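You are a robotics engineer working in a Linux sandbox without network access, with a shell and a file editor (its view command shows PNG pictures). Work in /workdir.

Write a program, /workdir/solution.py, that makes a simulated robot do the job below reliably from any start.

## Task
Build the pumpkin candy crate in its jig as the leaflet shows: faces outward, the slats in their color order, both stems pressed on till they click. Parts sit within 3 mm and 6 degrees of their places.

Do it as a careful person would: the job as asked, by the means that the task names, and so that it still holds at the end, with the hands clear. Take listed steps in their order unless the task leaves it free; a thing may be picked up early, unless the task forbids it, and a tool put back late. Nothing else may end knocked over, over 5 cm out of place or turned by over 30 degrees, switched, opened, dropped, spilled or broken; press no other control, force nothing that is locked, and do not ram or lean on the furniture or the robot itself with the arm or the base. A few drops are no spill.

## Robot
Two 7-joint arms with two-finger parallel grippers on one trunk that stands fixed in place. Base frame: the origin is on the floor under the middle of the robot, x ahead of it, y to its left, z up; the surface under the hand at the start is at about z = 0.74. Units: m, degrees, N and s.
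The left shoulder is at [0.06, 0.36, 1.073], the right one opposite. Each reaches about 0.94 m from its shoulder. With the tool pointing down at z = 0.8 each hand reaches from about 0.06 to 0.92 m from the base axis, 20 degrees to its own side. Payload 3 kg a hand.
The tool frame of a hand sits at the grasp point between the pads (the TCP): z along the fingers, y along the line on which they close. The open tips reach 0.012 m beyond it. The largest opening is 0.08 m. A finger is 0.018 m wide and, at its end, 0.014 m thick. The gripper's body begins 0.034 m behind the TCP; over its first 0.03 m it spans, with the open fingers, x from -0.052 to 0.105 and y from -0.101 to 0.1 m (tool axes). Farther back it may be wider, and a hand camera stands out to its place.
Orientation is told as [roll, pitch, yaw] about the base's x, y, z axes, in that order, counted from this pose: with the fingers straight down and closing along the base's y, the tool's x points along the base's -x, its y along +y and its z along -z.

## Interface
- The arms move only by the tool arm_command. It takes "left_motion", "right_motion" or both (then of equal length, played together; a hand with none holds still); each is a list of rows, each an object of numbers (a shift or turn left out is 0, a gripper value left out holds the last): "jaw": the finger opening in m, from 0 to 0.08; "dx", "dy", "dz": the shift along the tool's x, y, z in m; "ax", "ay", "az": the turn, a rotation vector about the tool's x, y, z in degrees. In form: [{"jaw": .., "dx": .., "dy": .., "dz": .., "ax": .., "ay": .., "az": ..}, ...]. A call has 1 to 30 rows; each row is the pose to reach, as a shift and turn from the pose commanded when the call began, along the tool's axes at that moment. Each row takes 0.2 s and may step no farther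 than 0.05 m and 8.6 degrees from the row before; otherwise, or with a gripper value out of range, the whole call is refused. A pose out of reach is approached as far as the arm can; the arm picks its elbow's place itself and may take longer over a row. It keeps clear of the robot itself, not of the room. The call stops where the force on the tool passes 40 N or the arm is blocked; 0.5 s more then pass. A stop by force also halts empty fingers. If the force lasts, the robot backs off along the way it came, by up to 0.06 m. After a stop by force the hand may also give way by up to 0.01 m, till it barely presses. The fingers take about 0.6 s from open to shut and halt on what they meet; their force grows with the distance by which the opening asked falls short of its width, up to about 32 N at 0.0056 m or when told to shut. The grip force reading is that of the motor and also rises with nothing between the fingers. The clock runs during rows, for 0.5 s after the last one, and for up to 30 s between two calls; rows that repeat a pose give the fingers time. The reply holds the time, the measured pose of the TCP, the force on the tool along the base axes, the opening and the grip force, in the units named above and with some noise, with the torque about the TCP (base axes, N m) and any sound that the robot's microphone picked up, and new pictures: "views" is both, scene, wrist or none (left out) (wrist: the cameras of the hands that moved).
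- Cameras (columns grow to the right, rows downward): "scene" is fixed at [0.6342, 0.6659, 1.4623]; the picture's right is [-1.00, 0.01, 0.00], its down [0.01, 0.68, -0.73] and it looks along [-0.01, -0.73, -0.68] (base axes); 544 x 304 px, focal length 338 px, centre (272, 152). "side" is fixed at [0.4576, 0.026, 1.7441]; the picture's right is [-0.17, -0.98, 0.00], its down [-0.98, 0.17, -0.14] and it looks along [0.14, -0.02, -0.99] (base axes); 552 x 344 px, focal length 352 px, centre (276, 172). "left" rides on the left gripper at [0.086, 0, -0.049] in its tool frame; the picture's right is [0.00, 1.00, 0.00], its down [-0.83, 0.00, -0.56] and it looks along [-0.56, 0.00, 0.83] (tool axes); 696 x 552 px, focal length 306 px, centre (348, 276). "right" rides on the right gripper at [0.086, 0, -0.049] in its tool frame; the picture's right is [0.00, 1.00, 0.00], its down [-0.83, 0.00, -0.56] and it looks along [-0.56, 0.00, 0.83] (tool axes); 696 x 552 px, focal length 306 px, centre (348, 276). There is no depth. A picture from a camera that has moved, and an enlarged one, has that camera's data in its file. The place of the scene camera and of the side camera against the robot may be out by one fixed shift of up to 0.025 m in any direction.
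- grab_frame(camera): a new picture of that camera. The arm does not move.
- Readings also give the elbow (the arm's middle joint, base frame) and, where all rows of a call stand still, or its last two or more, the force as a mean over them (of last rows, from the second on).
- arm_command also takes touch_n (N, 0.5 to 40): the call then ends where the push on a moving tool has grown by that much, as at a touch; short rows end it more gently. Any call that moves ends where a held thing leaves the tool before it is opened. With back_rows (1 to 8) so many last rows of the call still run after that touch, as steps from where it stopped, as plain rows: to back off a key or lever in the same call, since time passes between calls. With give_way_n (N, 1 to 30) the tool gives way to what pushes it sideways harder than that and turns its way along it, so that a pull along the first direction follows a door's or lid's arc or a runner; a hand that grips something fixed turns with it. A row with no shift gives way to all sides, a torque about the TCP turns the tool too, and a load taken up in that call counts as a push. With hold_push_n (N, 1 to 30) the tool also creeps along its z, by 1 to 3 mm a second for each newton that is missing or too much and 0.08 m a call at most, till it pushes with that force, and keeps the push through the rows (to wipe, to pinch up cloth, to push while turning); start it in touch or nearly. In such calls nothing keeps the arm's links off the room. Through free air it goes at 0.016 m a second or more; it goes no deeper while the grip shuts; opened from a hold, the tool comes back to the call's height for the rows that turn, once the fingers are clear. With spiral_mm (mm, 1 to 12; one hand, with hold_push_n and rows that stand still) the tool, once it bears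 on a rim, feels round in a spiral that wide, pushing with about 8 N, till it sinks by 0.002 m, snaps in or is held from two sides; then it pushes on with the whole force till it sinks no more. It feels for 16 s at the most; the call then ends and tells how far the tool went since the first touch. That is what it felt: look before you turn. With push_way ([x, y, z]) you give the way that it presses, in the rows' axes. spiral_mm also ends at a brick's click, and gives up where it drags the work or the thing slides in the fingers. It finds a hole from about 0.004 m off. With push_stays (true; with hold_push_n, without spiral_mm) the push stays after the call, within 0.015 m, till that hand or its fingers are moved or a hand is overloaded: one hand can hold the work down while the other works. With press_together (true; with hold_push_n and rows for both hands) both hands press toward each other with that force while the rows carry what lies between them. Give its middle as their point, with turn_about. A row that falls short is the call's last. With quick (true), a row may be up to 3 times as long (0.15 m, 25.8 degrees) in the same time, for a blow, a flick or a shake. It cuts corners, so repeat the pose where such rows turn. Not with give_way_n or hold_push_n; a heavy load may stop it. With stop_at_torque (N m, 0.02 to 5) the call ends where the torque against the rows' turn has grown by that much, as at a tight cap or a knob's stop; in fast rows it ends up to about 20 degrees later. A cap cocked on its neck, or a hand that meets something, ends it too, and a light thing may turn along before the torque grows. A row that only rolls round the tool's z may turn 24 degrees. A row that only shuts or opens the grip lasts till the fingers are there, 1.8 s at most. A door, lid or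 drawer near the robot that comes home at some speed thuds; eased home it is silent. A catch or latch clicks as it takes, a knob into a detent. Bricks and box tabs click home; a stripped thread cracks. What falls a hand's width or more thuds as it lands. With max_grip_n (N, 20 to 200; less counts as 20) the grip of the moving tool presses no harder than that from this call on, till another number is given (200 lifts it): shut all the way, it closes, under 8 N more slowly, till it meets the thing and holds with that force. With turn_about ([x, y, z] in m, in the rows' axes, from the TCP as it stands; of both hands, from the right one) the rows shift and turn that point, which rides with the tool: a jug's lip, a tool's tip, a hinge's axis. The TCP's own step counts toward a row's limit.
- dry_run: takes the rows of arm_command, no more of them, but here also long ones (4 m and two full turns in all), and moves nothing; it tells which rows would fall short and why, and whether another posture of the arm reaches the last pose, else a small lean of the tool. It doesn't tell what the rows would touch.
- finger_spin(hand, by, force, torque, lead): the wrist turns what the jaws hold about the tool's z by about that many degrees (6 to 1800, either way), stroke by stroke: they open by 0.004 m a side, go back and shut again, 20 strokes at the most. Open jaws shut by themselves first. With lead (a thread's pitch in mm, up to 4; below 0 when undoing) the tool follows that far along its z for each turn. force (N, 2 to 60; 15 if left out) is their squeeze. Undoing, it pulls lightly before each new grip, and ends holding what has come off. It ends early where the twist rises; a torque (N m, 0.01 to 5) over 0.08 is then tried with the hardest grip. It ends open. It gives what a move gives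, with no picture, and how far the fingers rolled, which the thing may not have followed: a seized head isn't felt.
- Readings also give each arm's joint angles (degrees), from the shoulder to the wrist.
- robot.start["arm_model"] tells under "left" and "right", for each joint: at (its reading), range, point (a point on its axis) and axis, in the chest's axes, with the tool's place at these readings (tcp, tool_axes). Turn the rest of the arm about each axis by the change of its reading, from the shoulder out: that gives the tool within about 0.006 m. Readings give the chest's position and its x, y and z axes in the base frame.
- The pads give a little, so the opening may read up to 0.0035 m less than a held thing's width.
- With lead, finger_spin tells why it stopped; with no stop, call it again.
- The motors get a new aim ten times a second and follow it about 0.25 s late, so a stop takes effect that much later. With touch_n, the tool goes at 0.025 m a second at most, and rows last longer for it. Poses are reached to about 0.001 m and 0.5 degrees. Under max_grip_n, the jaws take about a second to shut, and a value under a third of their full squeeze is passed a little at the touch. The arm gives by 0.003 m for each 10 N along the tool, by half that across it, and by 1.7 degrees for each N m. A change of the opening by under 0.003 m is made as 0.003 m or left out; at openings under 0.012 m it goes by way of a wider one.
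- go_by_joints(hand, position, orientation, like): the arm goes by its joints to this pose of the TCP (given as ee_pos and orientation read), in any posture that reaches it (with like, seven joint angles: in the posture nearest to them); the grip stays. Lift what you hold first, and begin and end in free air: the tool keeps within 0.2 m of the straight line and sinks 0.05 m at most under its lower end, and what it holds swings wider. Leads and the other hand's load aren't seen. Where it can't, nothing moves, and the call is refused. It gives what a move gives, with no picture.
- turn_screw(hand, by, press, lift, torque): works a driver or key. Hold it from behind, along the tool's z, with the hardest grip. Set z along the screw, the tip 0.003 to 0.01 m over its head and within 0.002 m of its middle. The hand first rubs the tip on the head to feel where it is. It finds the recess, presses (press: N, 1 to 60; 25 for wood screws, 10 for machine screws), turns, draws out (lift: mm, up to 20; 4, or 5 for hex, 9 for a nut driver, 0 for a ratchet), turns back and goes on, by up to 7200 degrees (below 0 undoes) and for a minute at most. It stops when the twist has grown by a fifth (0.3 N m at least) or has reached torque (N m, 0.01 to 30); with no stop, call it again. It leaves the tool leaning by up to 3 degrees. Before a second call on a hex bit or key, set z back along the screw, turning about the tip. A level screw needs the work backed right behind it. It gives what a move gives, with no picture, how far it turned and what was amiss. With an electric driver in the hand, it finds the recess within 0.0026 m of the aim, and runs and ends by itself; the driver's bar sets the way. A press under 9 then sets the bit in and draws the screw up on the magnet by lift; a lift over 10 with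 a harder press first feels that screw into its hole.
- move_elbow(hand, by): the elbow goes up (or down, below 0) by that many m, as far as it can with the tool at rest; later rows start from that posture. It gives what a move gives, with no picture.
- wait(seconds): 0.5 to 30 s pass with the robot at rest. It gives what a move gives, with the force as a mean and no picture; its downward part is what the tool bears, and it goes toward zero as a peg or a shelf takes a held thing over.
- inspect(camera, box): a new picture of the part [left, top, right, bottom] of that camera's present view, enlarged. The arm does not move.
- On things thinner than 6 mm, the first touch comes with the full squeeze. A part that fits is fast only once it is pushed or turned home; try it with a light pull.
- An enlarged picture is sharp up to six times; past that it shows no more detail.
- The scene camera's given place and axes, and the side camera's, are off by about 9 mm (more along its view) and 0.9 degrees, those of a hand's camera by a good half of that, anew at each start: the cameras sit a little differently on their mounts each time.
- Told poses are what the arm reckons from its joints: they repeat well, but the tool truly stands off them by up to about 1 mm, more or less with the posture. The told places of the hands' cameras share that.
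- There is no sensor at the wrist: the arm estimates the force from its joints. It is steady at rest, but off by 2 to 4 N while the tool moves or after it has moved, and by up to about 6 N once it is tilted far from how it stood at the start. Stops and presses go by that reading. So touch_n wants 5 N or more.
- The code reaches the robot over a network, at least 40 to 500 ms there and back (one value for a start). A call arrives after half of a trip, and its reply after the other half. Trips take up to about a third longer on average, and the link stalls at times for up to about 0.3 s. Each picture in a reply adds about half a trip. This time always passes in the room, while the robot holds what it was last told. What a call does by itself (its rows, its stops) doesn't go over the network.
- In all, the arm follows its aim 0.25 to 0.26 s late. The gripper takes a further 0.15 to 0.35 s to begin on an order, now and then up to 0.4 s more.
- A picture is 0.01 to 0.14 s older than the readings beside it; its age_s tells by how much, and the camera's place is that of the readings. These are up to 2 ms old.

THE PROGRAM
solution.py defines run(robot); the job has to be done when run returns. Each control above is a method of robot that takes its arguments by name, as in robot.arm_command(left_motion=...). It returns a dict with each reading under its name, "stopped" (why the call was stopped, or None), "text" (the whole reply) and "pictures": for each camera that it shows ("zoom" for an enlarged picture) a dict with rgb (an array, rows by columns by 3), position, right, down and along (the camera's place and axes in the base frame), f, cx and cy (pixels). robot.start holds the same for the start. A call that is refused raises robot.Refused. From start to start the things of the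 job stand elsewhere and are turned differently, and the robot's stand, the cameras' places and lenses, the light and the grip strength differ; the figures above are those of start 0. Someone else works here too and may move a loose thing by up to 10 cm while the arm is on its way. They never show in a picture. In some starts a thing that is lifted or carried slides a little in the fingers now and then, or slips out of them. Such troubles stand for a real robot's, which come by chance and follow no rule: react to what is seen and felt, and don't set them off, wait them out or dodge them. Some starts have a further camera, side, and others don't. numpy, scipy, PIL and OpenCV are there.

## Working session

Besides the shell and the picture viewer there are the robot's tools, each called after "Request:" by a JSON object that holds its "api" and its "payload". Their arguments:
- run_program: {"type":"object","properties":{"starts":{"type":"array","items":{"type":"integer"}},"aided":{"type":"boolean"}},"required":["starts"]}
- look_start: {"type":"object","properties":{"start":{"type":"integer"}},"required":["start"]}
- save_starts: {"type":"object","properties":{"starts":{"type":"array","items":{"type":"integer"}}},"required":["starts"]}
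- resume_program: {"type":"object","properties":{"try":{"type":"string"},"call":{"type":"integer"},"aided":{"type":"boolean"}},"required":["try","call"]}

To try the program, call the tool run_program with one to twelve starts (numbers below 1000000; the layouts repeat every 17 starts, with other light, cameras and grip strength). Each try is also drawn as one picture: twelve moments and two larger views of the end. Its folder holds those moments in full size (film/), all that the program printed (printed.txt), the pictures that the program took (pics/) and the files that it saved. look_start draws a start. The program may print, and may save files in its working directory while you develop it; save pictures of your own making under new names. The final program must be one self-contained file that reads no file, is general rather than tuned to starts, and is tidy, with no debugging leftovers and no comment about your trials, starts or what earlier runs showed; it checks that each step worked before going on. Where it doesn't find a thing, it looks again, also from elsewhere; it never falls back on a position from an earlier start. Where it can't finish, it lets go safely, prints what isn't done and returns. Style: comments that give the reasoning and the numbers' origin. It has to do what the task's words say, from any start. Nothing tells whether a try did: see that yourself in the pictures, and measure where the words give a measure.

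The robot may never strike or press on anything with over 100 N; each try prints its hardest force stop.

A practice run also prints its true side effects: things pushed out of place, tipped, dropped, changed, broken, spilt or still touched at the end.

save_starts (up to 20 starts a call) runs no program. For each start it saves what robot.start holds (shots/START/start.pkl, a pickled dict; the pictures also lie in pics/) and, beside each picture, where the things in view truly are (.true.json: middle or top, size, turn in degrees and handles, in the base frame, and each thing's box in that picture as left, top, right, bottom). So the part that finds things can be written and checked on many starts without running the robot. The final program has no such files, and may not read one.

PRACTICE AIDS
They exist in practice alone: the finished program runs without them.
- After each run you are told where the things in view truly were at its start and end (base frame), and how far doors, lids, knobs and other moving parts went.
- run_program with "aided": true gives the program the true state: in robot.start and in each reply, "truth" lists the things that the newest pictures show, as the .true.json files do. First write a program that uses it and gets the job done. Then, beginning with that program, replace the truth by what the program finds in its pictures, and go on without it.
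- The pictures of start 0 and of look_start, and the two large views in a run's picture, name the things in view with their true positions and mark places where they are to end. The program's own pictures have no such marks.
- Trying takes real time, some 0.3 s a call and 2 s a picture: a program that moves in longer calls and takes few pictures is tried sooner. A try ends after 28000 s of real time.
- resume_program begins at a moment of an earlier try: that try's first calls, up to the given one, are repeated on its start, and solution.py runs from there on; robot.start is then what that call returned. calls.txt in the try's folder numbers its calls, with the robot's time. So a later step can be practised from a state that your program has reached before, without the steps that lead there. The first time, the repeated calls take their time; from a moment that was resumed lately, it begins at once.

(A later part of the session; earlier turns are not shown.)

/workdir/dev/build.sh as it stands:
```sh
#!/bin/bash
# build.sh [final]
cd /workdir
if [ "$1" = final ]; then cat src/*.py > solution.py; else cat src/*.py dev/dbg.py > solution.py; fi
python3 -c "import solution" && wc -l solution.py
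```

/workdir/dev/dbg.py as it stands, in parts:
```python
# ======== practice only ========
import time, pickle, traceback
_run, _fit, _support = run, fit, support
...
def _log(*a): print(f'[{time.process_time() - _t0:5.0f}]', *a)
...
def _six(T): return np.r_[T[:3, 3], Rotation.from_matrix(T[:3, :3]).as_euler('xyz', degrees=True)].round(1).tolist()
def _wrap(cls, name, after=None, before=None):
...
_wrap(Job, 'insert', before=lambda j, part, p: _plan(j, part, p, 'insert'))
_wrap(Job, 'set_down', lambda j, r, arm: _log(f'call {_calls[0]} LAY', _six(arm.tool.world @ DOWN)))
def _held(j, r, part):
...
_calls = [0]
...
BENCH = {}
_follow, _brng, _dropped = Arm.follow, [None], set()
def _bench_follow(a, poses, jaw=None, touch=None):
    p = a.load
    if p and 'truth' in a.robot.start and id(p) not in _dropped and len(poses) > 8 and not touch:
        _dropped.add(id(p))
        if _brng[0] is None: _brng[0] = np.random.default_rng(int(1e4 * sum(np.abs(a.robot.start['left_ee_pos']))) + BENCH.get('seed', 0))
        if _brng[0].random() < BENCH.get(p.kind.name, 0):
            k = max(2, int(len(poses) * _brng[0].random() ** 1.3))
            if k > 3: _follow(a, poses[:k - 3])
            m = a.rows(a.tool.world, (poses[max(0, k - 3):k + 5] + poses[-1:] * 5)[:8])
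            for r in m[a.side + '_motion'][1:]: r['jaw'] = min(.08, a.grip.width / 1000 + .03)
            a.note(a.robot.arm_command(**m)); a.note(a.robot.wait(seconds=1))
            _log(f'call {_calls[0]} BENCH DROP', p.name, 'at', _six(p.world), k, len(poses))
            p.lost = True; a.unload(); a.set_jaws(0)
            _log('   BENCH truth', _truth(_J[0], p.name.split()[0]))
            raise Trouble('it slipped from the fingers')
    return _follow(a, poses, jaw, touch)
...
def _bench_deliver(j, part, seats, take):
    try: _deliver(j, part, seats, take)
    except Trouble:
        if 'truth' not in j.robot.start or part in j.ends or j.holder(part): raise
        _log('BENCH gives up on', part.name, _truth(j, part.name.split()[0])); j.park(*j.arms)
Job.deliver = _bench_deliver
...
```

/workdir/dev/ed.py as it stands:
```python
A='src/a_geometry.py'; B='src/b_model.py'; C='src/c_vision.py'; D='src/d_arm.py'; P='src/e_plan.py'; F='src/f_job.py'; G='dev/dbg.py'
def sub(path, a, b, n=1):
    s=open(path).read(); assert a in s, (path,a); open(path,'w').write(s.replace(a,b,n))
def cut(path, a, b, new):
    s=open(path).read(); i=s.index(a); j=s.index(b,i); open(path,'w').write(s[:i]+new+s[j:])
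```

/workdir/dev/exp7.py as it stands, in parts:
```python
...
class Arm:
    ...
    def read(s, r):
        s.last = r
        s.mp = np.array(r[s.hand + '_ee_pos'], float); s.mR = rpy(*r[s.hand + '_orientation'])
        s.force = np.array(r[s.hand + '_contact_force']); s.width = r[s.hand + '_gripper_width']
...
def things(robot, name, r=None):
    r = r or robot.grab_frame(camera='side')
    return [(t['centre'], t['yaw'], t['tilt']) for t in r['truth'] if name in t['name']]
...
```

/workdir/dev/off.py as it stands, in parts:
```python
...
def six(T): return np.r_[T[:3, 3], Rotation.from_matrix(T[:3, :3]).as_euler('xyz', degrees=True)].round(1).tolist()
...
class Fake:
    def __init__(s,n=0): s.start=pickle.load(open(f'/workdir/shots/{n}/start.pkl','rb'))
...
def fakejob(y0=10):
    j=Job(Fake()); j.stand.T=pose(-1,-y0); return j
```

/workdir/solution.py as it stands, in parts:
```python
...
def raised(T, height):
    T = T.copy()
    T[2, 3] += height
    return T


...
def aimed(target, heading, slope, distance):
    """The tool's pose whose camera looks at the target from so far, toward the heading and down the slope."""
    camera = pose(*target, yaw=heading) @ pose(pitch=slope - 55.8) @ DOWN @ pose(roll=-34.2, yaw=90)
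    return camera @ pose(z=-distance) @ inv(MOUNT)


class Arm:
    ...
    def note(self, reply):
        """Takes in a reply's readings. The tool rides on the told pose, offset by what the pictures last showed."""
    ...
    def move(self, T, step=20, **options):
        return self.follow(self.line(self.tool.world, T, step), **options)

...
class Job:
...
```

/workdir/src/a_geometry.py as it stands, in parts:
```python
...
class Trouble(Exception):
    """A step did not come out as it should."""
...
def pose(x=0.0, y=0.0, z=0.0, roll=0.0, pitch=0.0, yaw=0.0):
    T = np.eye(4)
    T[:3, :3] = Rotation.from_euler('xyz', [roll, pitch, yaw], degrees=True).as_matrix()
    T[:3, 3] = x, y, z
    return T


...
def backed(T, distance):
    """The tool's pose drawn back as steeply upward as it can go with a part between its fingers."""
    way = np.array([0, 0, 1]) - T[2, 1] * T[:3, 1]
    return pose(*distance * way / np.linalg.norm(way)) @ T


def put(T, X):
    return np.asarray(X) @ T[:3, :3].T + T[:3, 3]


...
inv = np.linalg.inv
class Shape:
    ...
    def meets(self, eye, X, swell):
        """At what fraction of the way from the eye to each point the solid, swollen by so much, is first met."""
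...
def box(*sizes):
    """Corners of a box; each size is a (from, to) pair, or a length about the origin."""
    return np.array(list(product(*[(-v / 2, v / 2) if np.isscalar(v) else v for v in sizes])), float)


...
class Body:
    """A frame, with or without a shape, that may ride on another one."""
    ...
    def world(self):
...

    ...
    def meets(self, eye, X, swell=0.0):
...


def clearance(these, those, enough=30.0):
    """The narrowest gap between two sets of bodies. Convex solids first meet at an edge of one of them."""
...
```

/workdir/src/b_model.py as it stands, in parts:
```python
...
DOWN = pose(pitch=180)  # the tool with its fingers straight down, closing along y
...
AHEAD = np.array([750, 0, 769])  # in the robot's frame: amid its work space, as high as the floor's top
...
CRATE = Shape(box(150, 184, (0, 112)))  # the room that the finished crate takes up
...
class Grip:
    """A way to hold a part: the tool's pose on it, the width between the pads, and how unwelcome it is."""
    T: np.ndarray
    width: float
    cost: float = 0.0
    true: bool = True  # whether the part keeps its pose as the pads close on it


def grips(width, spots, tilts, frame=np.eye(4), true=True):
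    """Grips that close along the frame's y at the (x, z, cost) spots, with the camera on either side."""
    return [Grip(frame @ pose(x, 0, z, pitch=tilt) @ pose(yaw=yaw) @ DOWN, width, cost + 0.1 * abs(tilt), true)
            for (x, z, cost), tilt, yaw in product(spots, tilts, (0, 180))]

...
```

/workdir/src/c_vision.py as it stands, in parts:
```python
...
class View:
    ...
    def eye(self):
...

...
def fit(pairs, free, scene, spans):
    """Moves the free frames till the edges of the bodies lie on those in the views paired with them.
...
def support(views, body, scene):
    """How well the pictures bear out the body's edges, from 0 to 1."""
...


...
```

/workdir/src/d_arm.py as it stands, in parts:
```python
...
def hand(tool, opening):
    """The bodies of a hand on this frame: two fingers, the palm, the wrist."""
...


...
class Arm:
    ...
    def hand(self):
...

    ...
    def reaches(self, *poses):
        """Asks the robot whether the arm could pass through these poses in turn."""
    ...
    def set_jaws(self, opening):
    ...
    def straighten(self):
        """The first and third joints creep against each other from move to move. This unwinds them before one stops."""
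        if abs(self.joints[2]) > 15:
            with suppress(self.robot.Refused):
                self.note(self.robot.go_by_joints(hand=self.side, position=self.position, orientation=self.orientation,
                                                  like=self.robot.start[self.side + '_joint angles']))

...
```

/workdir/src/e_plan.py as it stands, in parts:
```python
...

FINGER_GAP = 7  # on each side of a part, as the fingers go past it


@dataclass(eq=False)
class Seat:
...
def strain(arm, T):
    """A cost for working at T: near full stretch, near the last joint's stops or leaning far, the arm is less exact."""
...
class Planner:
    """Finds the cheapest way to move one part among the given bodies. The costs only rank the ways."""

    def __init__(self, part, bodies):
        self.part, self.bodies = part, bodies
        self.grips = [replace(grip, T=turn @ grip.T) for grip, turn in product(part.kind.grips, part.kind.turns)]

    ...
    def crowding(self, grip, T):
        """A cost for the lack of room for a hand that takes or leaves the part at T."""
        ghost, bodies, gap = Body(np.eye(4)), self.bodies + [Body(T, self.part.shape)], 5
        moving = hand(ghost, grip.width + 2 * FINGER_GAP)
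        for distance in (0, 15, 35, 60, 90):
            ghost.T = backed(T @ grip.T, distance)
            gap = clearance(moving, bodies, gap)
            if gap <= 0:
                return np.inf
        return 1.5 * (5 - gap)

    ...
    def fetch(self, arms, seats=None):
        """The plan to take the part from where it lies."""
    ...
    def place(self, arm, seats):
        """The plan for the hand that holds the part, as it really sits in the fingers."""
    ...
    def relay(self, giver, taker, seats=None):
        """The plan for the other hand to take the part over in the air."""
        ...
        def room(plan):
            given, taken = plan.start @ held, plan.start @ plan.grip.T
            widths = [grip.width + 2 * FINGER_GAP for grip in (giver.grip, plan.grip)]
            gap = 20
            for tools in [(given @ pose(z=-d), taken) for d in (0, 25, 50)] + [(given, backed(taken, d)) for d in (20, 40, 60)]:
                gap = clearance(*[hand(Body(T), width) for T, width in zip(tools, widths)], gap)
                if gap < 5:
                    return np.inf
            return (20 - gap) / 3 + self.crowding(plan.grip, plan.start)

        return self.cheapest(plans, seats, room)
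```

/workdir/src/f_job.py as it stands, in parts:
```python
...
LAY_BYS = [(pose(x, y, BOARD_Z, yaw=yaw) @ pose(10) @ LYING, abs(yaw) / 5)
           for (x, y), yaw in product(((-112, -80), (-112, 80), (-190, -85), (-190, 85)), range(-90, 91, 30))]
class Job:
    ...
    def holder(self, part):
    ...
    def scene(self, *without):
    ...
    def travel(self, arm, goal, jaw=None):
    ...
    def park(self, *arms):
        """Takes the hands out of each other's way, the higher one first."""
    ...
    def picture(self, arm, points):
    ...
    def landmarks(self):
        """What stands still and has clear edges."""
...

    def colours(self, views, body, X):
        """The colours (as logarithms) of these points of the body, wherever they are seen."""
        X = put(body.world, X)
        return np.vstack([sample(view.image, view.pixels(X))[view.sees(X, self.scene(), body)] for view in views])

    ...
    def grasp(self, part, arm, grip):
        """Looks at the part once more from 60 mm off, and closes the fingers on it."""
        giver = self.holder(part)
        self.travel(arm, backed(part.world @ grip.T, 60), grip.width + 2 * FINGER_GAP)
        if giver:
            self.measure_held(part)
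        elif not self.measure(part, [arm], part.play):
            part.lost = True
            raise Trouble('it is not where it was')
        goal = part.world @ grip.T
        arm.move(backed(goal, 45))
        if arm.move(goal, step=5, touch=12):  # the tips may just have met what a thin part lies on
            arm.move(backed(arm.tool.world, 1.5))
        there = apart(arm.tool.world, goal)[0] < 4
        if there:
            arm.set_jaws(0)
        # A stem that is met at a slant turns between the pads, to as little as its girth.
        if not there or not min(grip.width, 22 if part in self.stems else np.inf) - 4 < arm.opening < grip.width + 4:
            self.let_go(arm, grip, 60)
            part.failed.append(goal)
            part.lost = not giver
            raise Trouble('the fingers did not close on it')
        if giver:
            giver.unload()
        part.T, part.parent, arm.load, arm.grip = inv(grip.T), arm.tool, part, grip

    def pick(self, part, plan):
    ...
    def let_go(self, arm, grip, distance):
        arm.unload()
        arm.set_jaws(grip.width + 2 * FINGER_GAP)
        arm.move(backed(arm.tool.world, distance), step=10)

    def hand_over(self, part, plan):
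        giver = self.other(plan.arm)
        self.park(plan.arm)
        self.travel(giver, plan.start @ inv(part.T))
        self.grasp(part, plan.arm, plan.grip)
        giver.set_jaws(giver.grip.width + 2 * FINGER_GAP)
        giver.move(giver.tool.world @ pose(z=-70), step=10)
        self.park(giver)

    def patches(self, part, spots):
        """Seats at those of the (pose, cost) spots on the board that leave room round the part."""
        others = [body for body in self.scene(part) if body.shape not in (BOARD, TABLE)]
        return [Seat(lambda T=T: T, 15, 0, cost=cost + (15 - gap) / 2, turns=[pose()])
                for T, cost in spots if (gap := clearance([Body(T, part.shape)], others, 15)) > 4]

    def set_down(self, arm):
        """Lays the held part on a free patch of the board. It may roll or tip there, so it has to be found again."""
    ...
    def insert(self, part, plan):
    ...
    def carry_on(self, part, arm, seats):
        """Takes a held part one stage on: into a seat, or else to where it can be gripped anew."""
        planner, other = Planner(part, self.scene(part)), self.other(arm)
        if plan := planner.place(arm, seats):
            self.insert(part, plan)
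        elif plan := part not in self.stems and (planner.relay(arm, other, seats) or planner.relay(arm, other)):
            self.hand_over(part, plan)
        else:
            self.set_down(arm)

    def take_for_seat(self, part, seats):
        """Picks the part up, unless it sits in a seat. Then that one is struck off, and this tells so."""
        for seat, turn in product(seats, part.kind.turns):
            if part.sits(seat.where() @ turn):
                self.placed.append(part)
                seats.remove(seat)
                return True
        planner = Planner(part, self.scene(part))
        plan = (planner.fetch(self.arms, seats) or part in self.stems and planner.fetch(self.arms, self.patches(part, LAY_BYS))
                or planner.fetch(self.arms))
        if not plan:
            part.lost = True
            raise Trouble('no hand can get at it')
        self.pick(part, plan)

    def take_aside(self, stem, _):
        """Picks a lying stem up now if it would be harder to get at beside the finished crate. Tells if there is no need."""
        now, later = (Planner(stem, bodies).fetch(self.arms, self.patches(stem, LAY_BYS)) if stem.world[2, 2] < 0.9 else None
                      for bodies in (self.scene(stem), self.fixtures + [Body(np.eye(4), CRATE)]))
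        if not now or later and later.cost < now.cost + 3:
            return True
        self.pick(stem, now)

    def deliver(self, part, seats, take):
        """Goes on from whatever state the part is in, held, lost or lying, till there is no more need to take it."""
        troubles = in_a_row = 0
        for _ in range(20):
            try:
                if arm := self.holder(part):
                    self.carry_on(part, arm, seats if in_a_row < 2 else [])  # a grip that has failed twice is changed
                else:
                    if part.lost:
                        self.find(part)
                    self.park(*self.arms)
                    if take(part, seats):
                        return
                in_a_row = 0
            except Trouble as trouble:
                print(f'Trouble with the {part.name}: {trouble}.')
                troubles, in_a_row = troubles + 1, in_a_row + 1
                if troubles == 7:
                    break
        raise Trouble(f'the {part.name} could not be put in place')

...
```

```bash
cd /workdir && cat > dev/brief.sh <<'EOF'
#!/bin/bash
# brief.sh run_dir [cols] : the main events of a log
grep -E "PLAN|insert|FIND|found|TROUBLE|STOP|HEARD|PRESS|touch|Error|File|HAND|LAY|BENCH" /workdir/runs/$1/log.txt | cut -c9- | sed -E 's/([0-9])\.[0-9]+/\1/g; s/-0([],])/0\1/g; s/, /,/g; s/  +/ /g; s/^call //' | cut -c1-${2:-170}
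EOF
dev/brief.sh 018_start2 | sed -n '/PLAN end/,$p' | head -30; echo; dev/brief.sh 018_start5 | sed -n '/PLAN end/,$p' | grep -v "PLAN stem" | head -60
```

```text
388 PLAN end right cost 10 drop 0 w 20 grip [0,0,99,0,-30,0] from [15,-190,97,0,-30,0] to [0,82,99,0,-30,0] slack 147 25
395 insert end right cost 2 drop 0 w 20 grip [0,0,99,0,-30,0] from [15,-189,121,0,-30,0] to [0,82,99,0,-30,0] slack 150 25
 STOP stopped in row 8 (right hand): the force on the tool passed its limit at 52 N (the readings are from after the stop); th
398 BENCH DROP end at [13,-21,54,-2,0,0] 7 16
 BENCH truth [([-5,-45,112],90,26),([15,-275,46],-90,0)]
400 TROUBLE it slipped from the fingers
400 FIND end
478 TROUBLE it is nowhere to be seen
478 FIND end
542 TROUBLE it is nowhere to be seen
542 FIND end
607 TROUBLE it is nowhere to be seen
607 FIND end
 STOP stopped in row 11 (right hand): the held thing left the tool; the commanded pose is now the measured one
636 TROUBLE the right arm did not get there: stopped in row 11 (right hand): the held thing left the tool; the commanded pose is now the measured one
636 FIND end
 HEARD thud
701 TROUBLE it is nowhere to be seen
701 FIND end
765 TROUBLE it is nowhere to be seen
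765 TROUBLE the end could not be put in place

393 PLAN end right cost 1 drop 0 w 20 grip [0,0,89,0,0,0] from [15,-190,87,0,0,0] to [0,82,89,0,0,0] slack 96 31
400 insert end right cost 1 drop 0 w 20 grip [0,0,89,0,0,0] from [14,-189,111,0,0,0] to [0,82,89,0,0,0] slack 95 31
433 PLAN end right cost 0 drop 0 w 20 grip [0,0,89,0,0,180] from [15,-275,87,0,0,0] to [0,-82,89,0,0,0] slack 101 91
440 insert end right cost 0 drop 0 w 20 grip [0,0,89,0,0,180] from [14,-275,111,0,0,0] to [0,-82,89,0,0,0] slack 102 91
443 BENCH DROP end at [0,-81,30,0,0,180] 7 12
 BENCH truth [([0,81,48],90,0),([7,-100,10],-44,90)]
445 TROUBLE it slipped from the fingers
445 FIND end
 found [7,-148,10,90,0,180] axis [ 0. 1. -0.]
 found centre [ 7. -100. 10.] truth [([7,-100,10],-44,90)]
464 PLAN end right cost 16 drop 0 w 60 grip [0,3,-11,-90,-90,0] from [7,-159,13,0,0,90] to None slack 94 94
531 HANDOVER end left cost 0 drop 0 w 20 grip [0,0,89,0,0,0] from [-171,126,184,45,0,180] to None slack 255 255
545 HANDOVER end right cost 25 drop 0 w 20 grip [47,0,88,0,-65,180] from [-171,69,162,0,-32,90] to [-47,-82,88,0,-65,0] slack 237 237
558 insert end right cost 9 drop 0 w 20 grip [47,0,88,0,-65,180] from [-172,68,162,0,-32,89] to [-47,-82,88,0,-65,0] slack 239 237
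591 PLAN black slat right cost 14 drop 4 w 6 grip [-47,0,12,0,5,0] from [-91,188,8,0,5,90] to [48,-46,29,0,5,90] slack 35 26
599 insert black slat right cost 5 drop 4 w 6 grip [-47,0,12,0,5,0] from [-90,188,32,0,5,90] to [48,-46,29,0,5,90] slack 37 26
632 PLAN black slat left cost 13 drop 4 w 6 grip [47,0,12,0,5,180] from [35,282,8,0,5,-90] to [-48,46,29,0,5,-90] slack 51 35
640 insert black slat left cost 4 drop 4 w 6 grip [47,0,12,0,5,180] from [35,281,33,0,5,-90] to [-48,46,29,0,5,-89] slack 55 35
643 BENCH DROP black slat at [-48,0,134,0,0,89] 16 21
 HEARD thud
 BENCH truth [([48,0,13],-90,0),([-104,84,-17],-80,90)]
645 TROUBLE it slipped from the fingers
645 FIND black slat
 found [-103,84,-17,89,0,99] axis [0 0 0. ]
 found centre [-104. 84. -17.] truth [([-104,84,-17],-80,90)]
664 TROUBLE no hand can get at it
664 FIND black slat
 found [-103,84,-16,-89,0,-80] axis [0 0 0. ]
 found centre [-104. 84. -17.] truth [([-104,84,-17],-80,90)]
682 TROUBLE no hand can get at it
682 FIND black slat
 found [-103,84,-16,89,0,99] axis [0 0 0. ]
 found centre [-104. 84. -17.] truth [([-104,84,-17],-80,90)]
700 TROUBLE no hand can get at it
700 FIND black slat
 found [-103,84,-16,-90,0,99] axis [-0 -0 -0. ]
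 found centre [-104. 84. -17.] truth [([-104,84,-17],-80,90)]
718 TROUBLE no hand can get at it
718 FIND black slat
 found [-105,91,-14,-79,0,99] axis [-0 -0 0]
 found centre [-105. 92. -15.] truth [([-104,84,-17],-80,90)]
736 TROUBLE no hand can get at it
736 FIND black slat
 found [-103,84,-16,89,0,99] axis [0 0 0. ]
 found centre [-104. 84. -17.] truth [([-104,84,-17],-80,90)]
754 TROUBLE no hand can get at it
754 TROUBLE the black slat could not be put in place
BENCH gives up on black slat [([48,0,13],-90,0),([-104,84,-17],-80,90)]
767 PLAN green slat left cost 2 drop 0 w 6 grip [32,0,9,0,0,180] from [-49,267,5,0,0,-90] to [-48,32,48,0,0,-89] slack 132 38
774 insert green slat left cost 0 drop 0 w 6 grip [32,0,9,0,0,180] from [-48,266,30,0,0,-89] to [-48,32,48,0,0,-90] slack 134 38
845 PLAN green slat right cost 1 drop 0 w 6 grip [-32,0,9,0,0,0] from [-47,-31,45,0,0,90] to [-47,-31,48,0,0,90] slack 119 118
852 TROUBLE the fingers did not close on it
852 FIND green slat
 found [-47,8,13,179,0,90] axis [ 0 -0. -1. ]
 found centre [-48. 8. 13.] truth [([-48,-1,13],-90,0)]
873 PLAN green slat left cost 7 drop 0 w 6 grip [47,0,-9,-180,-10,-180] from [-47,55,22,0,9,-89] to [-47,47,48,0,10,-90] slack 31 27
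880 insert green slat left cost 1 drop 0 w 6 grip [47,0,-9,-180,-10,-180] from [-48,53,46,0,9,-89] to [-47,47,48,0,10,-90] slack 31 26
905 PLAN green slat left cost 1 drop 0 w 6 grip [32,0,-9,-180,0,-180] from [-48,32,44,0,0,-89] to [-48,32,48,0,0,-89] slack 39 38
912 TROUBLE the fingers did not close on it
912 FIND green slat
```

```bash
cd /workdir && dev/brief.sh 018_start5 | sed -n '/^1[45].. PLAN purple/,$p' | tail -32 | head -24; grep -B6 -m1 "out of reach" runs/018_start5/log.txt | cut -c1-250;  grep " dry " runs/018_start5/log.txt | sed -E 's/.*dry (left|right) +row [0-9, ]*\(row [0-9]+: //; s/[0-9.]+ m and [0-9.]+ deg/X/' | cut -c1-110| sort | uniq -c | sort -rn | head
```

```text
1405 PLAN purple slat left cost 15 drop 0 w 26 grip [-72,10,0,-90,0,0] from [-55,194,8,6,3,-125] to None slack 139 139
1569 HANDOVER purple slat right cost 8 drop 0 w 6 grip [41,0,9,0,-10,180] from [-150,36,156,-45,0,125] to [48,-41,74,0,-10,90] slack 300 42
1586 HANDOVER purple slat left cost 7 drop 0 w 6 grip [-47,0,9,0,-20,0] from [-171,133,153,0,-15,-90] to None slack 222 222
1588 TROUBLE the right arm did not get there: out of reach
1593 HANDOVER purple slat left cost 7 drop 0 w 6 grip [-47,0,9,0,-20,0] from [-171,133,153,0,-15,-90] to None slack 222 222
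1595 TROUBLE the right arm did not get there: out of reach
1597 HANDOVER purple slat left cost 7 drop 0 w 6 grip [-47,0,9,0,-20,0] from [-171,133,153,0,-15,-90] to None slack 222 222
1599 TROUBLE the right arm did not get there: out of reach
1601 HANDOVER purple slat left cost 7 drop 0 w 6 grip [-47,0,9,0,-20,0] from [-171,133,153,0,-15,-90] to None slack 222 222
1603 TROUBLE the right arm did not get there: out of reach
1605 HANDOVER purple slat left cost 7 drop 0 w 6 grip [-47,0,9,0,-20,0] from [-171,133,153,0,-15,-90] to None slack 222 222
1607 TROUBLE the right arm did not get there: out of reach
1609 HANDOVER purple slat left cost 7 drop 0 w 6 grip [-47,0,9,0,-20,0] from [-171,133,153,0,-15,-90] to None slack 222 222
1611 TROUBLE the right arm did not get there: out of reach
1611 TROUBLE the purple slat could not be put in place
1615 TROUBLE there is nowhere to lay it
The green slat is in place.
[  585]       J 1283 left [65, -25, -46, 125, -12, 65, -35] elbow [0.079, 0.4589, 1.3842] at [0.5367, 0.2358, 1.1627] [0.0, -10.7, -59.9]
[  585]       J 1284 right [50, -30, -51, 125, -14, 70, -54] elbow [0.038, -0.486, 1.3729] at [0.5356, -0.4157, 1.1619] [0.0, -10.8, 59.9]
[  586] call 1287 PLAN green slat right cost 2.4 drop 0 w 6 grip [-32.0, 0.0, 9.0, 0.0, -0.0, -0.0] from [-175.0, 203.0, 5.0, 0.0, -0.0, 90.0] to [-47.9, -31.6, 48.0, 0.0, -0.0, 89.9] slack 100 119
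[  587]   v186 sup 0.60 green slat [-174.8, 235.0, -3.9, -0.0, 0.0, 90.0] bias [ 0.3 -0.7 -1.1]
[  587] call 1294 insert green slat right cost 0.8 drop 0 w 6 grip [-32.0, 0.0, 9.0, 0.0, -0.0, -0.0] from [-174.1, 203.5, 29.8, -0.0, 0.1, 89.8] to [-47.9, -31.6, 48.0, 0.0, -0.0, 89.9] slack 102 119
[  587] call 1298 TROUBLE the left arm did not get there: out of reach
    166 the arm would meet the other arm; short by Xrees; another posture of the arm reaches the last pose)
     30 the arm would meet the other arm; short by Xrees; no clear posture reaches the last pose from here)
     20 the arm would meet the other arm; short by Xrees; no clear posture reaches the last pose from here; it does wi
      7 joint 1, 6, 7 at its end (1 is at the shoulder); short by Xrees; another posture of the arm reaches the last p
      4 joint 1 at its end (1 is at the shoulder); short by Xrees; another posture of the arm reaches the last pose)
      2 joint 1, 6 at its end (1 is at the shoulder); short by Xrees; another posture of the arm reaches the last pose
      2 joint 1, 2 at its end (1 is at the shoulder); short by Xrees; another posture of the arm reaches the last pose
      1 joint 1, 7 at its end (1 is at the shoulder); short by Xrees; another posture of the arm reaches the last pose
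```

```bash
cd /workdir && grep " J " runs/017_start4/log.txt | cut -c9-70 | sed -n '1,3p;30,33p;60,62p'; cat src/*.py > solution.py; cat >> solution.py <<'EOF'

def run(robot):
    j = Job(robot); R = j.right
    def show(tag, r=None):
        if r is not None: R.note(r)
        print(tag, np.round(R.joints).astype(int).tolist(), R.position, R.orientation, r and r['right_elbow'], r and r['stopped'])
    post = aimed((-50, -40, 0), 60, 45, 600)
    def drift():
        for _ in range(3):
            for h, s in ((70, 55), (0, 40), (0, 85), (-70, 55)):
                R.move(aimed((-100, -100, 100), h, s, 220), step=40)
            R.move(post, step=40)
        show('drifted')
    drift()
    show('elbow', robot.move_elbow(hand='right', by=0.1))
    drift()
    like = robot.start['right_joint angles']
    r = robot.go_by_joints(hand='right', position=R.position, orientation=R.orientation, like=like); show('same', r); print(r['text'][:200])
    r = robot.go_by_joints(hand='right', position=list(np.add(R.position, (0, 0, .03))), orientation=R.orientation, like=like); show('near', r)
    r = robot.go_by_joints(hand='right', position=list(np.add(R.position, (0, 0, -.03))), orientation=R.orientation, like=[-20, -20, 25, 127, 8, 66, -70]); show('other', r)
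    R.move(raised(post, -50)); show('moved')
EOF
```

```text
      J 38 right [70, -32, -51, 126, -20, 67, -32] elbow [0.07
      J 53 right [72, -34, -53, 126, -21, 67, -31] elbow [0.08
      J 66 right [68, -31, -51, 126, -18, 66, -33] elbow [0.07
      J 248 left [51, -29, -49, 126, -14, 69, -51] elbow [0.04
      J 281 right [66, -29, -49, 126, -16, 66, -35] elbow [0.0
      J 283 left [53, -31, -50, 126, -16, 69, -50] elbow [0.03
      J 284 right [70, -31, -52, 126, -19, 67, -33] elbow [0.0
      J 552 right [68, -30, -51, 126, -17, 67, -35] elbow [0.0
      J 555 left [50, -29, -48, 126, -13, 68, -52] elbow [0.03
      J 608 left [50, -29, -48, 126, -13, 68, -51] elbow [0.04
```

Request:
{"api": "run_program", "payload": {"starts": [0], "aided": true}}

```text
start 0: the program crashed; ended at 95 s after 29 calls; force stops 0; side effects: none; picture: runs/019_start0/film.png
truly, at the start (base frame, m): pumpkin end middle [0.766, -0.18, 0.815], turned 90.0 degrees; crate divider middle [0.606, -0.18, 0.794], turned -90.0 degrees; pumpkin end middle [0.766, -0.265, 0.815], turned -90.0 degrees; crate divider middle [0.606, -0.265, 0.794], turned -90.0 degrees; black crate slat middle [0.66, 0.245, 0.765], turned -90.0 degrees; black crate slat middle [0.786, 0.245, 0.765], turned -90.0 degrees; green crate slat middle [0.576, 0.245, 0.765], turned -90.0 degrees; green crate slat middle [0.702, 0.245, 0.765], turned -90.0 degrees; purple crate slat middle [0.618, 0.245, 0.765], turned -90.0 degrees; purple crate slat middle [0.744, 0.245, 0.765], turned -90.0 degrees; dowel handle middle [0.595, 0.01, 0.765], turned -90.0 degrees; pumpkin stem middle [0.596, 0.132, 0.772], turned -90.0 degrees; pumpkin stem middle [0.631, -0.102, 0.76], turned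 105.0 degrees; folded orange t-shirt middle [0.706, 0.496, 0.771], turned -89.0 degrees; folded orange t-shirt middle [0.716, 0.5, 0.75], turned -91.0 degrees; crate assembly board middle [0.701, 0.01, 0.753], turned -90.0 degrees
truly, at the end (base frame, m): pumpkin end middle [0.766, -0.18, 0.815], turned 90.0 degrees; crate divider middle [0.606, -0.18, 0.794], turned -90.0 degrees; pumpkin end middle [0.766, -0.265, 0.815], turned -90.0 degrees; crate divider middle [0.606, -0.265, 0.794], turned -90.0 degrees; black crate slat middle [0.66, 0.245, 0.765], turned -90.0 degrees; black crate slat middle [0.786, 0.245, 0.765], turned -90.0 degrees; green crate slat middle [0.576, 0.245, 0.765], turned -90.0 degrees; green crate slat middle [0.702, 0.245, 0.765], turned -90.0 degrees; purple crate slat middle [0.618, 0.245, 0.765], turned -90.0 degrees; purple crate slat middle [0.744, 0.245, 0.765], turned -90.0 degrees; dowel handle middle [0.595, 0.01, 0.765], turned -90.0 degrees; pumpkin stem middle [0.596, 0.132, 0.772], turned -90.0 degrees; pumpkin stem middle [0.631, -0.102, 0.76], turned 105.0 degrees; crate assembly board middle [0.701, 0.01, 0.753], turned -90.0 degrees; crate floor middle [0.751, 0.01, 0.759], turned -90.0 degrees; folded orange t-shirt middle [0.706, 0.496, 0.771], turned -89.0 degrees
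drifted [70, -39, -56, 126, -26, 71, -34] [0.5333, -0.3269, 1.1601] [0.1, -11.1, 59.6] None None
elbow [32, -22, -27, 128, -1, 65, -54] [0.5331, -0.3265, 1.1599] [0.1, -11.1, 59.6] [0.039, -0.4179, 1.3939] None
Traceback (most recent call last):
  File "solution.py", line 1371, in run
    drift()
    ~~~~~^^
  File "solution.py", line 1366, in drift
    R.move(aimed((-100, -100, 100), h, s, 220), step=40)
    ~~~~~~^^^^^^^^^^^^^^^^^^^^^^^^^^^^^^^^^^^^^^^^^^^^^^
  File "solution.py", line 666, in move
    return self.follow(self.line(self.tool.world, T, step), **options)
           ~~~~~~~~~~~^^^^^^^^^^^^^^^^^^^^^^^^^^^^^^^^^^^^^^^^^^^^^^^^
  File "solution.py", line 662, in follow
    raise Trouble(f'the {self.side} arm did not get there: {stopped or "out of reach"}')
<run_path>.Trouble: the right arm did not get there: out of reach
```

```bash
cd /workdir && cat src/*.py > solution.py; cat >> solution.py <<'EOF'

def run(robot):
    j = Job(robot); R = j.right
    def show(tag, r=None):
        if r is not None: R.note(r)
        print(tag, np.round(R.joints).astype(int).tolist(), R.position, R.orientation, r and r['right_elbow'], r and r['stopped'], r and r['clock'])
    post = aimed((-50, -40, 0), 60, 45, 600)
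    def drift():
        for _ in range(2):
            for h, s in ((70, 55), (0, 40), (0, 85), (-70, 55)):
                with suppress(Trouble): R.move(aimed((-100, -100, 100), h, s, 220), step=40)
            with suppress(Trouble): R.move(post, step=40)
        show('drifted')
    drift()
    like = robot.start['right_joint angles']
    def go(tag, d, like, turn=0):
        try:
            r = robot.go_by_joints(hand='right', position=list(np.add(R.position, d)), orientation=list(np.add(R.orientation, (0, 0, turn))), like=like); show(tag, r)
        except robot.Refused as e: print(tag, e)
    go('same', 0, like)
    go('exact like', 0, [2, -19, 2, 127, 8, 66, -62])
    go('near', (0, 0, .03), [2, -19, 2, 127, 8, 66, -62])
    go('other', (0, 0, -.03), [-20, -20, 25, 127, 8, 66, -70])
    drift()
    go('far', (.1, 0, -.1), like)
    drift()
    for _ in range(3): show('elbow', robot.move_elbow(hand='right', by=0.3))
EOF
```

```text
(no output)
```

Request:
{"api": "run_program", "payload": {"starts": [0], "aided": true}}

```text
start 0: the program ran to its end; ended at 114 s after 38 calls; force stops 0; side effects: none; picture: runs/020_start0/film.png
truly, at the start (base frame, m): pumpkin end middle [0.766, -0.18, 0.815], turned 90.0 degrees; crate divider middle [0.606, -0.18, 0.794], turned -90.0 degrees; pumpkin end middle [0.766, -0.265, 0.815], turned -90.0 degrees; crate divider middle [0.606, -0.265, 0.794], turned -90.0 degrees; black crate slat middle [0.66, 0.245, 0.765], turned -90.0 degrees; black crate slat middle [0.786, 0.245, 0.765], turned -90.0 degrees; green crate slat middle [0.576, 0.245, 0.765], turned -90.0 degrees; green crate slat middle [0.702, 0.245, 0.765], turned -90.0 degrees; purple crate slat middle [0.618, 0.245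, 0.765], turned -90.0 degrees; purple crate slat middle [0.744, 0.245, 0.765], turned -90.0 degrees; dowel handle middle [0.595, 0.01, 0.765], turned -90.0 degrees; pumpkin stem middle [0.596, 0.132, 0.772], turned -90.0 degrees; pumpkin stem middle [0.631, -0.102, 0.76], turned 105.0 degrees; folded orange t-shirt middle [0.706, 0.496, 0.771], turned -89.0 degrees; folded orange t-shirt middle [0.716, 0.5, 0.75], turned -91.0 degrees; crate assembly board middle [0.701, 0.01, 0.753], turned -90.0 degrees
truly, at the end (base frame, m): pumpkin end middle [0.766, -0.18, 0.815], turned 90.0 degrees; crate divider middle [0.606, -0.18, 0.794], turned -90.0 degrees; pumpkin end middle [0.766, -0.265, 0.815], turned -90.0 degrees; crate divider middle [0.606, -0.265, 0.794], turned -90.0 degrees; black crate slat middle [0.66, 0.245, 0.765], turned -90.0 degrees; black crate slat middle [0.786, 0.245, 0.765], turned -90.0 degrees; green crate slat middle [0.576, 0.245, 0.765], turned -90.0 degrees; green crate slat middle [0.702, 0.245, 0.765], turned -90.0 degrees; purple crate slat middle [0.618, 0.245, 0.765], turned -90.0 degrees; purple crate slat middle [0.744, 0.245, 0.765], turned -90.0 degrees; dowel handle middle [0.595, 0.01, 0.765], turned -90.0 degrees; pumpkin stem middle [0.596, 0.132, 0.772], turned -90.0 degrees; pumpkin stem middle [0.631, -0.102, 0.76], turned 105.0 degrees; folded orange t-shirt middle [0.706, 0.496, 0.771], turned -89.0 degrees; folded orange t-shirt middle [0.716, 0.5, 0.75], turned -91.0 degrees; crate floor middle [0.751, 0.01, 0.759], turned -90.0 degrees
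drifted [43, -24, -37, 127, -6, 66, -50] [0.5348, -0.3263, 1.1613] [0.0, -10.9, 60.2] None None None
same [64, -34, -52, 126, -20, 69, -39] [0.5347, -0.326, 1.1615] [-0.1, -10.8, 60.2] [0.059, -0.509, 1.3641] None 36.0
exact like [0, -19, 0, 127, 10, 67, -63] [0.5347, -0.3261, 1.1617] [0.1, -10.8, 60.1] [0.037, -0.36, 1.399] None 38.7
near [0, -19, 0, 123, 10, 71, -62] [0.5345, -0.326, 1.1925] [0.0, -10.8, 60.1] [0.0349, -0.36, 1.3991] None 39.6
other [-18, -20, 17, 126, 16, 68, -68] [0.5346, -0.3258, 1.1621] [0.0, -10.9, 60.1] [0.038, -0.3269, 1.397] None 40.9
drifted [22, -20, -18, 127, 3, 66, -57] [0.5348, -0.3256, 1.1624] [0.0, -10.5, 59.9] None None None
far [-65, 6, 68, 118, 4, 54, -59] [0.6342, -0.3258, 1.0619] [0.1, -10.3, 59.7] [0.1568, -0.3883, 1.3841] None 78.1
drifted [2, -19, -2, 127, 9, 66, -63] [0.5347, -0.3266, 1.1605] [-0.2, -10.7, 60.2] None None None
elbow [2, -19, -1, 127, 9, 66, -62] [0.5347, -0.3265, 1.1604] [-0.2, -10.7, 60.2] [0.0369, -0.363, 1.3991] None 112.5
elbow [2, -19, -1, 127, 9, 66, -62] [0.5347, -0.3265, 1.1604] [-0.2, -10.7, 60.2] [0.0369, -0.363, 1.3991] None 113.4
elbow [2, -19, -1, 127, 9, 66, -62] [0.5347, -0.3265, 1.1604] [-0.2, -10.7, 60.2] [0.0369, -0.363, 1.3991] None 114.2
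```

```bash
cd /workdir
cat > /tmp/e.py <<'EOF'
exec(open('dev/ed.py').read())
sub(D,'''                self.note(self.robot.go_by_joints(hand=self.side, position=self.position, orientation=self.orientation,
                                                  like=self.robot.start[self.side + '_joint angles']))''',
'''                like = np.multiply(self.joints, (0, 1, 0, 1, 0, 1, 1)).tolist()
                self.note(self.robot.go_by_joints(hand=self.side, position=self.position, orientation=self.orientation, like=like))''')
sub(B,'''    true: bool = True  # whether the part keeps its pose as the pads close on it
''','''    true: bool = True  # whether the part keeps its pose as the pads close on it
    gap: float = 7  # on each side of the part, as the fingers go past it

    @property
    def opening(self):
        return self.width + 2 * self.gap
''')
sub(P,"FINGER_GAP = 7  # on each side of a part, as the fingers go past it\n\n\n","")
sub(P,'''    def __init__(self, part, bodies):
        self.part, self.bodies = part, bodies
        self.grips = [replace(grip, T=turn @ grip.T) for''','''    def __init__(self, part, bodies, gap=Grip.gap):
        self.part, self.bodies = part, bodies
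        self.grips = [replace(grip, T=turn @ grip.T, gap=gap) for''')
sub(P,"hand(ghost, grip.width + 2 * FINGER_GAP)","hand(ghost, grip.opening)")
sub(P,"            widths = [grip.width + 2 * FINGER_GAP for grip in (giver.grip, plan.grip)]\n            gap = 20\n","            gap = 20\n")
sub(P,'''            for tools in [(given @ pose(z=-d), taken) for d in (0, 25, 50)] + [(given, backed(taken, d)) for d in (20, 40, 60)]:
                gap = clearance(*[hand(Body(T), width) for T, width in zip(tools, widths)], gap)
''','''            for A, B in [(given @ pose(z=-d), taken) for d in (0, 25, 50)] + [(given, backed(taken, d)) for d in (20, 40, 60)]:
                gap = clearance(hand(Body(A), giver.grip.opening), hand(Body(B), plan.grip.opening), gap)
''')
sub(P,"            return (20 - gap) / 3 + self.crowding(plan.grip, plan.start)\n","            return (20 - gap) / 3 + self.crowding(plan.grip, plan.start) if giver.reaches(given) else np.inf\n")
s=open(P).read().rstrip()+'''

    def pushers(self, way):
        """Poses for shut fingertips 4 mm behind the part, on the line through its middle."""
        middle, X = put(self.part.T, self.part.middle), put(self.part.T, self.part.shape.points)
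        back = middle - 200 * way + 200 * way * min(1, self.part.meets(middle - 200 * way, [middle])[0])
        if abs(self.part.T[2, 0]) > 0.03 and self.part.kind.name in ('slat', 'dowel'):  # the line would leave a sloping rod early
            back = X[(X @ way).argmin()] if np.ptp(X @ way) > 100 else back
        foot = X[np.linalg.norm((X - back)[:, :2], axis=1) < 15, 2].min()
        heading = np.degrees(np.arctan2(way[1], way[0]))
        for yaw, (roll, pitch) in product(range(0, 360, 90), ((0, 0), (0, -20), (0, 20), (20, 0), (-20, 0))):
            R = pose(roll=roll, pitch=pitch, yaw=heading) @ pose(yaw=yaw) @ DOWN
            tips = put(R, box(18, 31, (6, 12)))
            yield pose(*back[:2] - way[:2] * (4 + (tips @ way).max()), foot + 1.5 - tips[:, 2].min()) @ R

    def shove(self, arms):
        """A push that slides a hemmed-in part to where it can be taken: the arm, its pose before the push, and the shift."""
        part, start, best = self.part, self.part.T, (np.inf, None)
        X = put(start, part.shape.corners)

        def room(T):
            return clearance([Body(raised(T, 1.5), part.shape)], self.bodies, 1)

        for axis in np.vstack([start[:3, :3].T, -start[:3, :3].T]):
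            way = axis * (1, 1, 0) / (np.hypot(*axis[:2]) + 1e-9)
            if abs(axis[2]) > 0.5 or np.ptp(X @ way) < np.ptp(X[:, 2]) + 2:  # it would topple or roll
                continue
            pushers = [(arm, T) for T, arm in product(self.pushers(way), arms) if self.crowding(Grip(inv(start) @ T, 0, gap=0), start) < np.inf]
            for distance in range(10, 131, 10):
                end, shift = pose(*way * distance) @ start, pose(*way * (distance + 4))
                pushers = [(arm, T) for arm, T in pushers if strain(arm, T) + strain(arm, shift @ T) < np.inf
                           and clearance(hand(Body(shift @ T), 0), self.bodies, 1) > 0]
                if not pushers or room(end) < min(0, room(start)) - 0.3 or put(end, part.middle)[0] < -240:
                    break
                part.T = end
                plan = self.fetch(arms)
                part.T = start
                # If no push frees it at once, the longest one at least changes things.
                cost = plan.cost + distance / 15 if plan else 200 - distance
                arm, T = min(pushers, key=lambda pusher: strain(*pusher) + 20 * pusher[1][2, 2])
                if cost < best[0] and arm.reaches(T, shift @ T):
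                    best = cost, (arm, T, shift)
        return best[1]


'''
open(P,'w').write(s)
sub(F,"backed(part.world @ grip.T, 60), grip.width + 2 * FINGER_GAP)","backed(part.world @ grip.T, 60), grip.opening)")
sub(F,"        arm.set_jaws(grip.width + 2 * FINGER_GAP)","        arm.set_jaws(grip.opening)")
sub(F,"giver.grip.width + 2 * FINGER_GAP","giver.grip.opening")
sub(F,"        self.park(plan.arm)\n        self.travel(giver","        self.travel(giver")
sub(F,'''    def patches(self''','''    def push(self, part, arm, T, shift):
        self.travel(arm, raised(T, 40), 0)
        if not arm.move(T, step=4, touch=8):
            arm.move(shift @ T, step=4, touch=8)
            part.T = shift @ part.T
        arm.move(raised(pose(*-shift[:3, 3] * 0.04) @ arm.tool.world, 50), step=10)
        part.lost = True

    def patches(self''')
cut(F,"        if plan := planner.place(arm, seats):","    def take_for_seat",'''        plan = planner.place(arm, seats)
        if not plan and part not in self.stems:
            self.park(*self.arms)  # from here neither arm is in the way of the other's dry runs
            plan = planner.place(arm, seats) or planner.relay(arm, other, seats) or planner.relay(arm, other)
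        if not plan:
            self.set_down(arm)
        elif plan.arm is arm:
            self.insert(part, plan)
        else:
            self.hand_over(part, plan)

''')
cut(F,"        planner = Planner(part, self.scene(part))\n        plan = (planner.fetch","    def take_aside",'''        goals = [seats] + [self.patches(part, LAY_BYS)] * (part in self.stems) + [None]
        planners = [Planner(part, self.scene(part), gap) for gap in (7, 3.5)]
        if plan := next(filter(None, (planner.fetch(self.arms, goal) for goal, planner in product(goals, planners))), None):
            self.pick(part, plan)
        elif push := planners[1].shove(self.arms):
            self.push(part, *push)
        else:
            part.lost = True
            raise Trouble('no hand can get at it')

''')
cut(F,"        now, later = (","        if not now or later",'''        if stem.world[0, 3] < -95:  # there it is open to the robot's side
            return True
        now, later = (Planner(stem, bodies).fetch(self.arms, self.patches(stem, LAY_BYS))
                      for bodies in (self.scene(stem), self.fixtures + [Body(np.eye(4), CRATE)]))
''')
sub(F,'"""Picks a lying stem up now','"""Picks a stem up now')
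sub(F,'''            try:
                if arm := self.holder(part):''','''            try:
                if in_a_row:
                    self.regroup()
                if arm := self.holder(part):''')
sub(F,'''    def colours(self''','''    def regroup(self):
        """Draws both hands back, and looks whether the board has been shifted: it only lies on the table."""
        self.park(*self.arms)
        views, before = [self.picture(arm, box(400, 660, 0)) for arm in self.arms], self.stand.T
        fits = []
        for play, spans in (((0.01, 0.01, 0, 0, 0, 0), (0,)), ((6, 6, 0, 0, 0, 1), (16, 6, 0)), ((30, 30, 0, 0, 0, 3), (70, 25, 8, 0))):
            self.stand.T = before
            fit(list(product(views, self.landmarks())), {self.stand: play}, self.scene(), spans)
            fits.append((np.mean([support(views, body, self.scene()) for body in (self.board, self.rack)]) - 0.1 * bool(fits), self.stand.T))
        self.stand.T = max(fits, key=lambda fit: fit[0])[1]

    def colours(self''')
sub(G,"(poses[max(0, k - 3):k + 5] + poses[-1:] * 5)[:8])","(poses[max(0, k - 3):k + 1] + [poses[min(k, len(poses) - 1)]] * 8)[:8])")
sub(G,"_wrap(Job, 'set_down'","_wrap(Job, 'push', before=lambda j, part, arm, T, s: _log(f'call {_calls[0]} PLAN PUSH', arm.side, _six(T @ DOWN), s[:3, 3].round().tolist()))\n_wrap(Job, 'regroup', lambda j, r: _log('  regroup', _six(pose(*AHEAD) @ inv(j.stand.T))))\n_wrap(Job, 'set_down'")
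sub(G,"import time, pickle, traceback","import time, pickle, traceback, warnings\nwarnings.filterwarnings('ignore', 'Gimbal')")
sub(G,"        if 'truth' not in j.robot.start or part in j.ends or j.holder(part): raise\n","        if 'truth' not in j.robot.start or part in j.ends + j.slats[:4] or j.holder(part): raise\n")
sub(G,"if _brng[0].random() < BENCH.get(p.kind.name, 0):","if _brng[0].random() < BENCH.get(p.name.replace(' ', '_'), BENCH.get(p.kind.name, 0)):")
EOF
python3 /tmp/e.py && dev/build.sh && cat > /tmp/t12.py <<'EOF'
exec(open('dev/off.py').read())
def case(y0,T,n=1,kind='slat'):
    j=fakejob(y0); j.ends[0].T=pose(0,82);j.ends[1].T=pose(0,-82,yaw=180)
    j.slats=[j.slats[i] for i in (5,2,0,3,1,4)]
    for k in range(n): j.slats[k].T=pose(48*(-1)**k,0,13+26*(k//2),yaw=90)
    j.stems[0].T=pose(-155,122,-6); j.stems[0].lost=False
    p=j.slats[n] if kind=='slat' else j.dowel if kind=='dowel' else j.dividers[0]
    p.T=T; t=time.time()
    for _ in range(3):
        for gap in (7,3.5):
            pl=Planner(p,j.scene(p),gap); r=pl.fetch(j.arms)
            if r: print('  fetch',gap,r.arm.side,round(r.cost),six(p.T@r.grip.T@DOWN),round(time.time()-t)); return
        r=pl.shove(j.arms)
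        print('  shove',r and (r[0].side,six(r[1]@DOWN),r[2][:3,3].round()),round(time.time()-t))
        if not r: return
        v=r[2][:3,3]; p.T=pose(*v*(1-4/np.linalg.norm(v)))@p.T
for a in [(-90,pose(-104,84,-17,roll=90,yaw=99)),(10,pose(-75,235,-4,roll=90,yaw=90)),(10,pose(-107,235,-4,roll=90,yaw=90)),(10,pose(-100,0,-17,roll=90,yaw=90),3),(10,pose(-95,0,-14,yaw=90),6,'dowel'),(10,pose(-10,10,3,roll=90,yaw=10),0)]:
    print(six(a[1])); case(*a)
EOF
python3 /tmp/t12.py
```

```text
1563 solution.py
[-104.0, 84.0, -17.0, 90.0, 0.0, 99.0]
  fetch 3.5 left 24 [-107.9, 108.7, -4.0, 0.0, -0.0, -81.0] 3
[-75.0, 235.0, -4.0, 90.0, 0.0, 90.0]
  shove ('left', [-75.5, 144.6, 8.9, 0.0, -20.0, -90.0], array([ 0., 54.,  0.])) 18
  fetch 7 left 10 [-75.0, 335.0, 1.0, 0.0, -0.0, -90.0] 18
[-107.0, 235.0, -4.0, 90.0, 0.0, 90.0]
  shove ('left', [-107.5, 142.0, 6.5, 0.0, -0.0, -90.0], array([ 0., 54.,  0.])) 21
  fetch 7 left 10 [-107.0, 335.0, 1.0, 0.0, -0.0, -90.0] 21
[-100.0, 0.0, -17.0, 90.0, 0.0, 90.0]
  shove ('left', [-126.0, -0.6, -6.5, 0.0, -0.0, -0.0], array([14., -0.,  0.])) 5
  shove None 8
[-95.0, 0.0, -14.0, 0.0, 0.0, 90.0]
  shove ('left', [-95.1, 102.7, -1.9, 20.0, -0.0, 180.0], array([ -0., -14.,  -0.])) 3
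  shove None 4
[-10.0, 10.0, 3.0, 90.0, 0.0, 10.0]
  fetch 7 left 23 [-80.9, -2.5, 8.0, -0.0, 45.0, -170.0] 1
```

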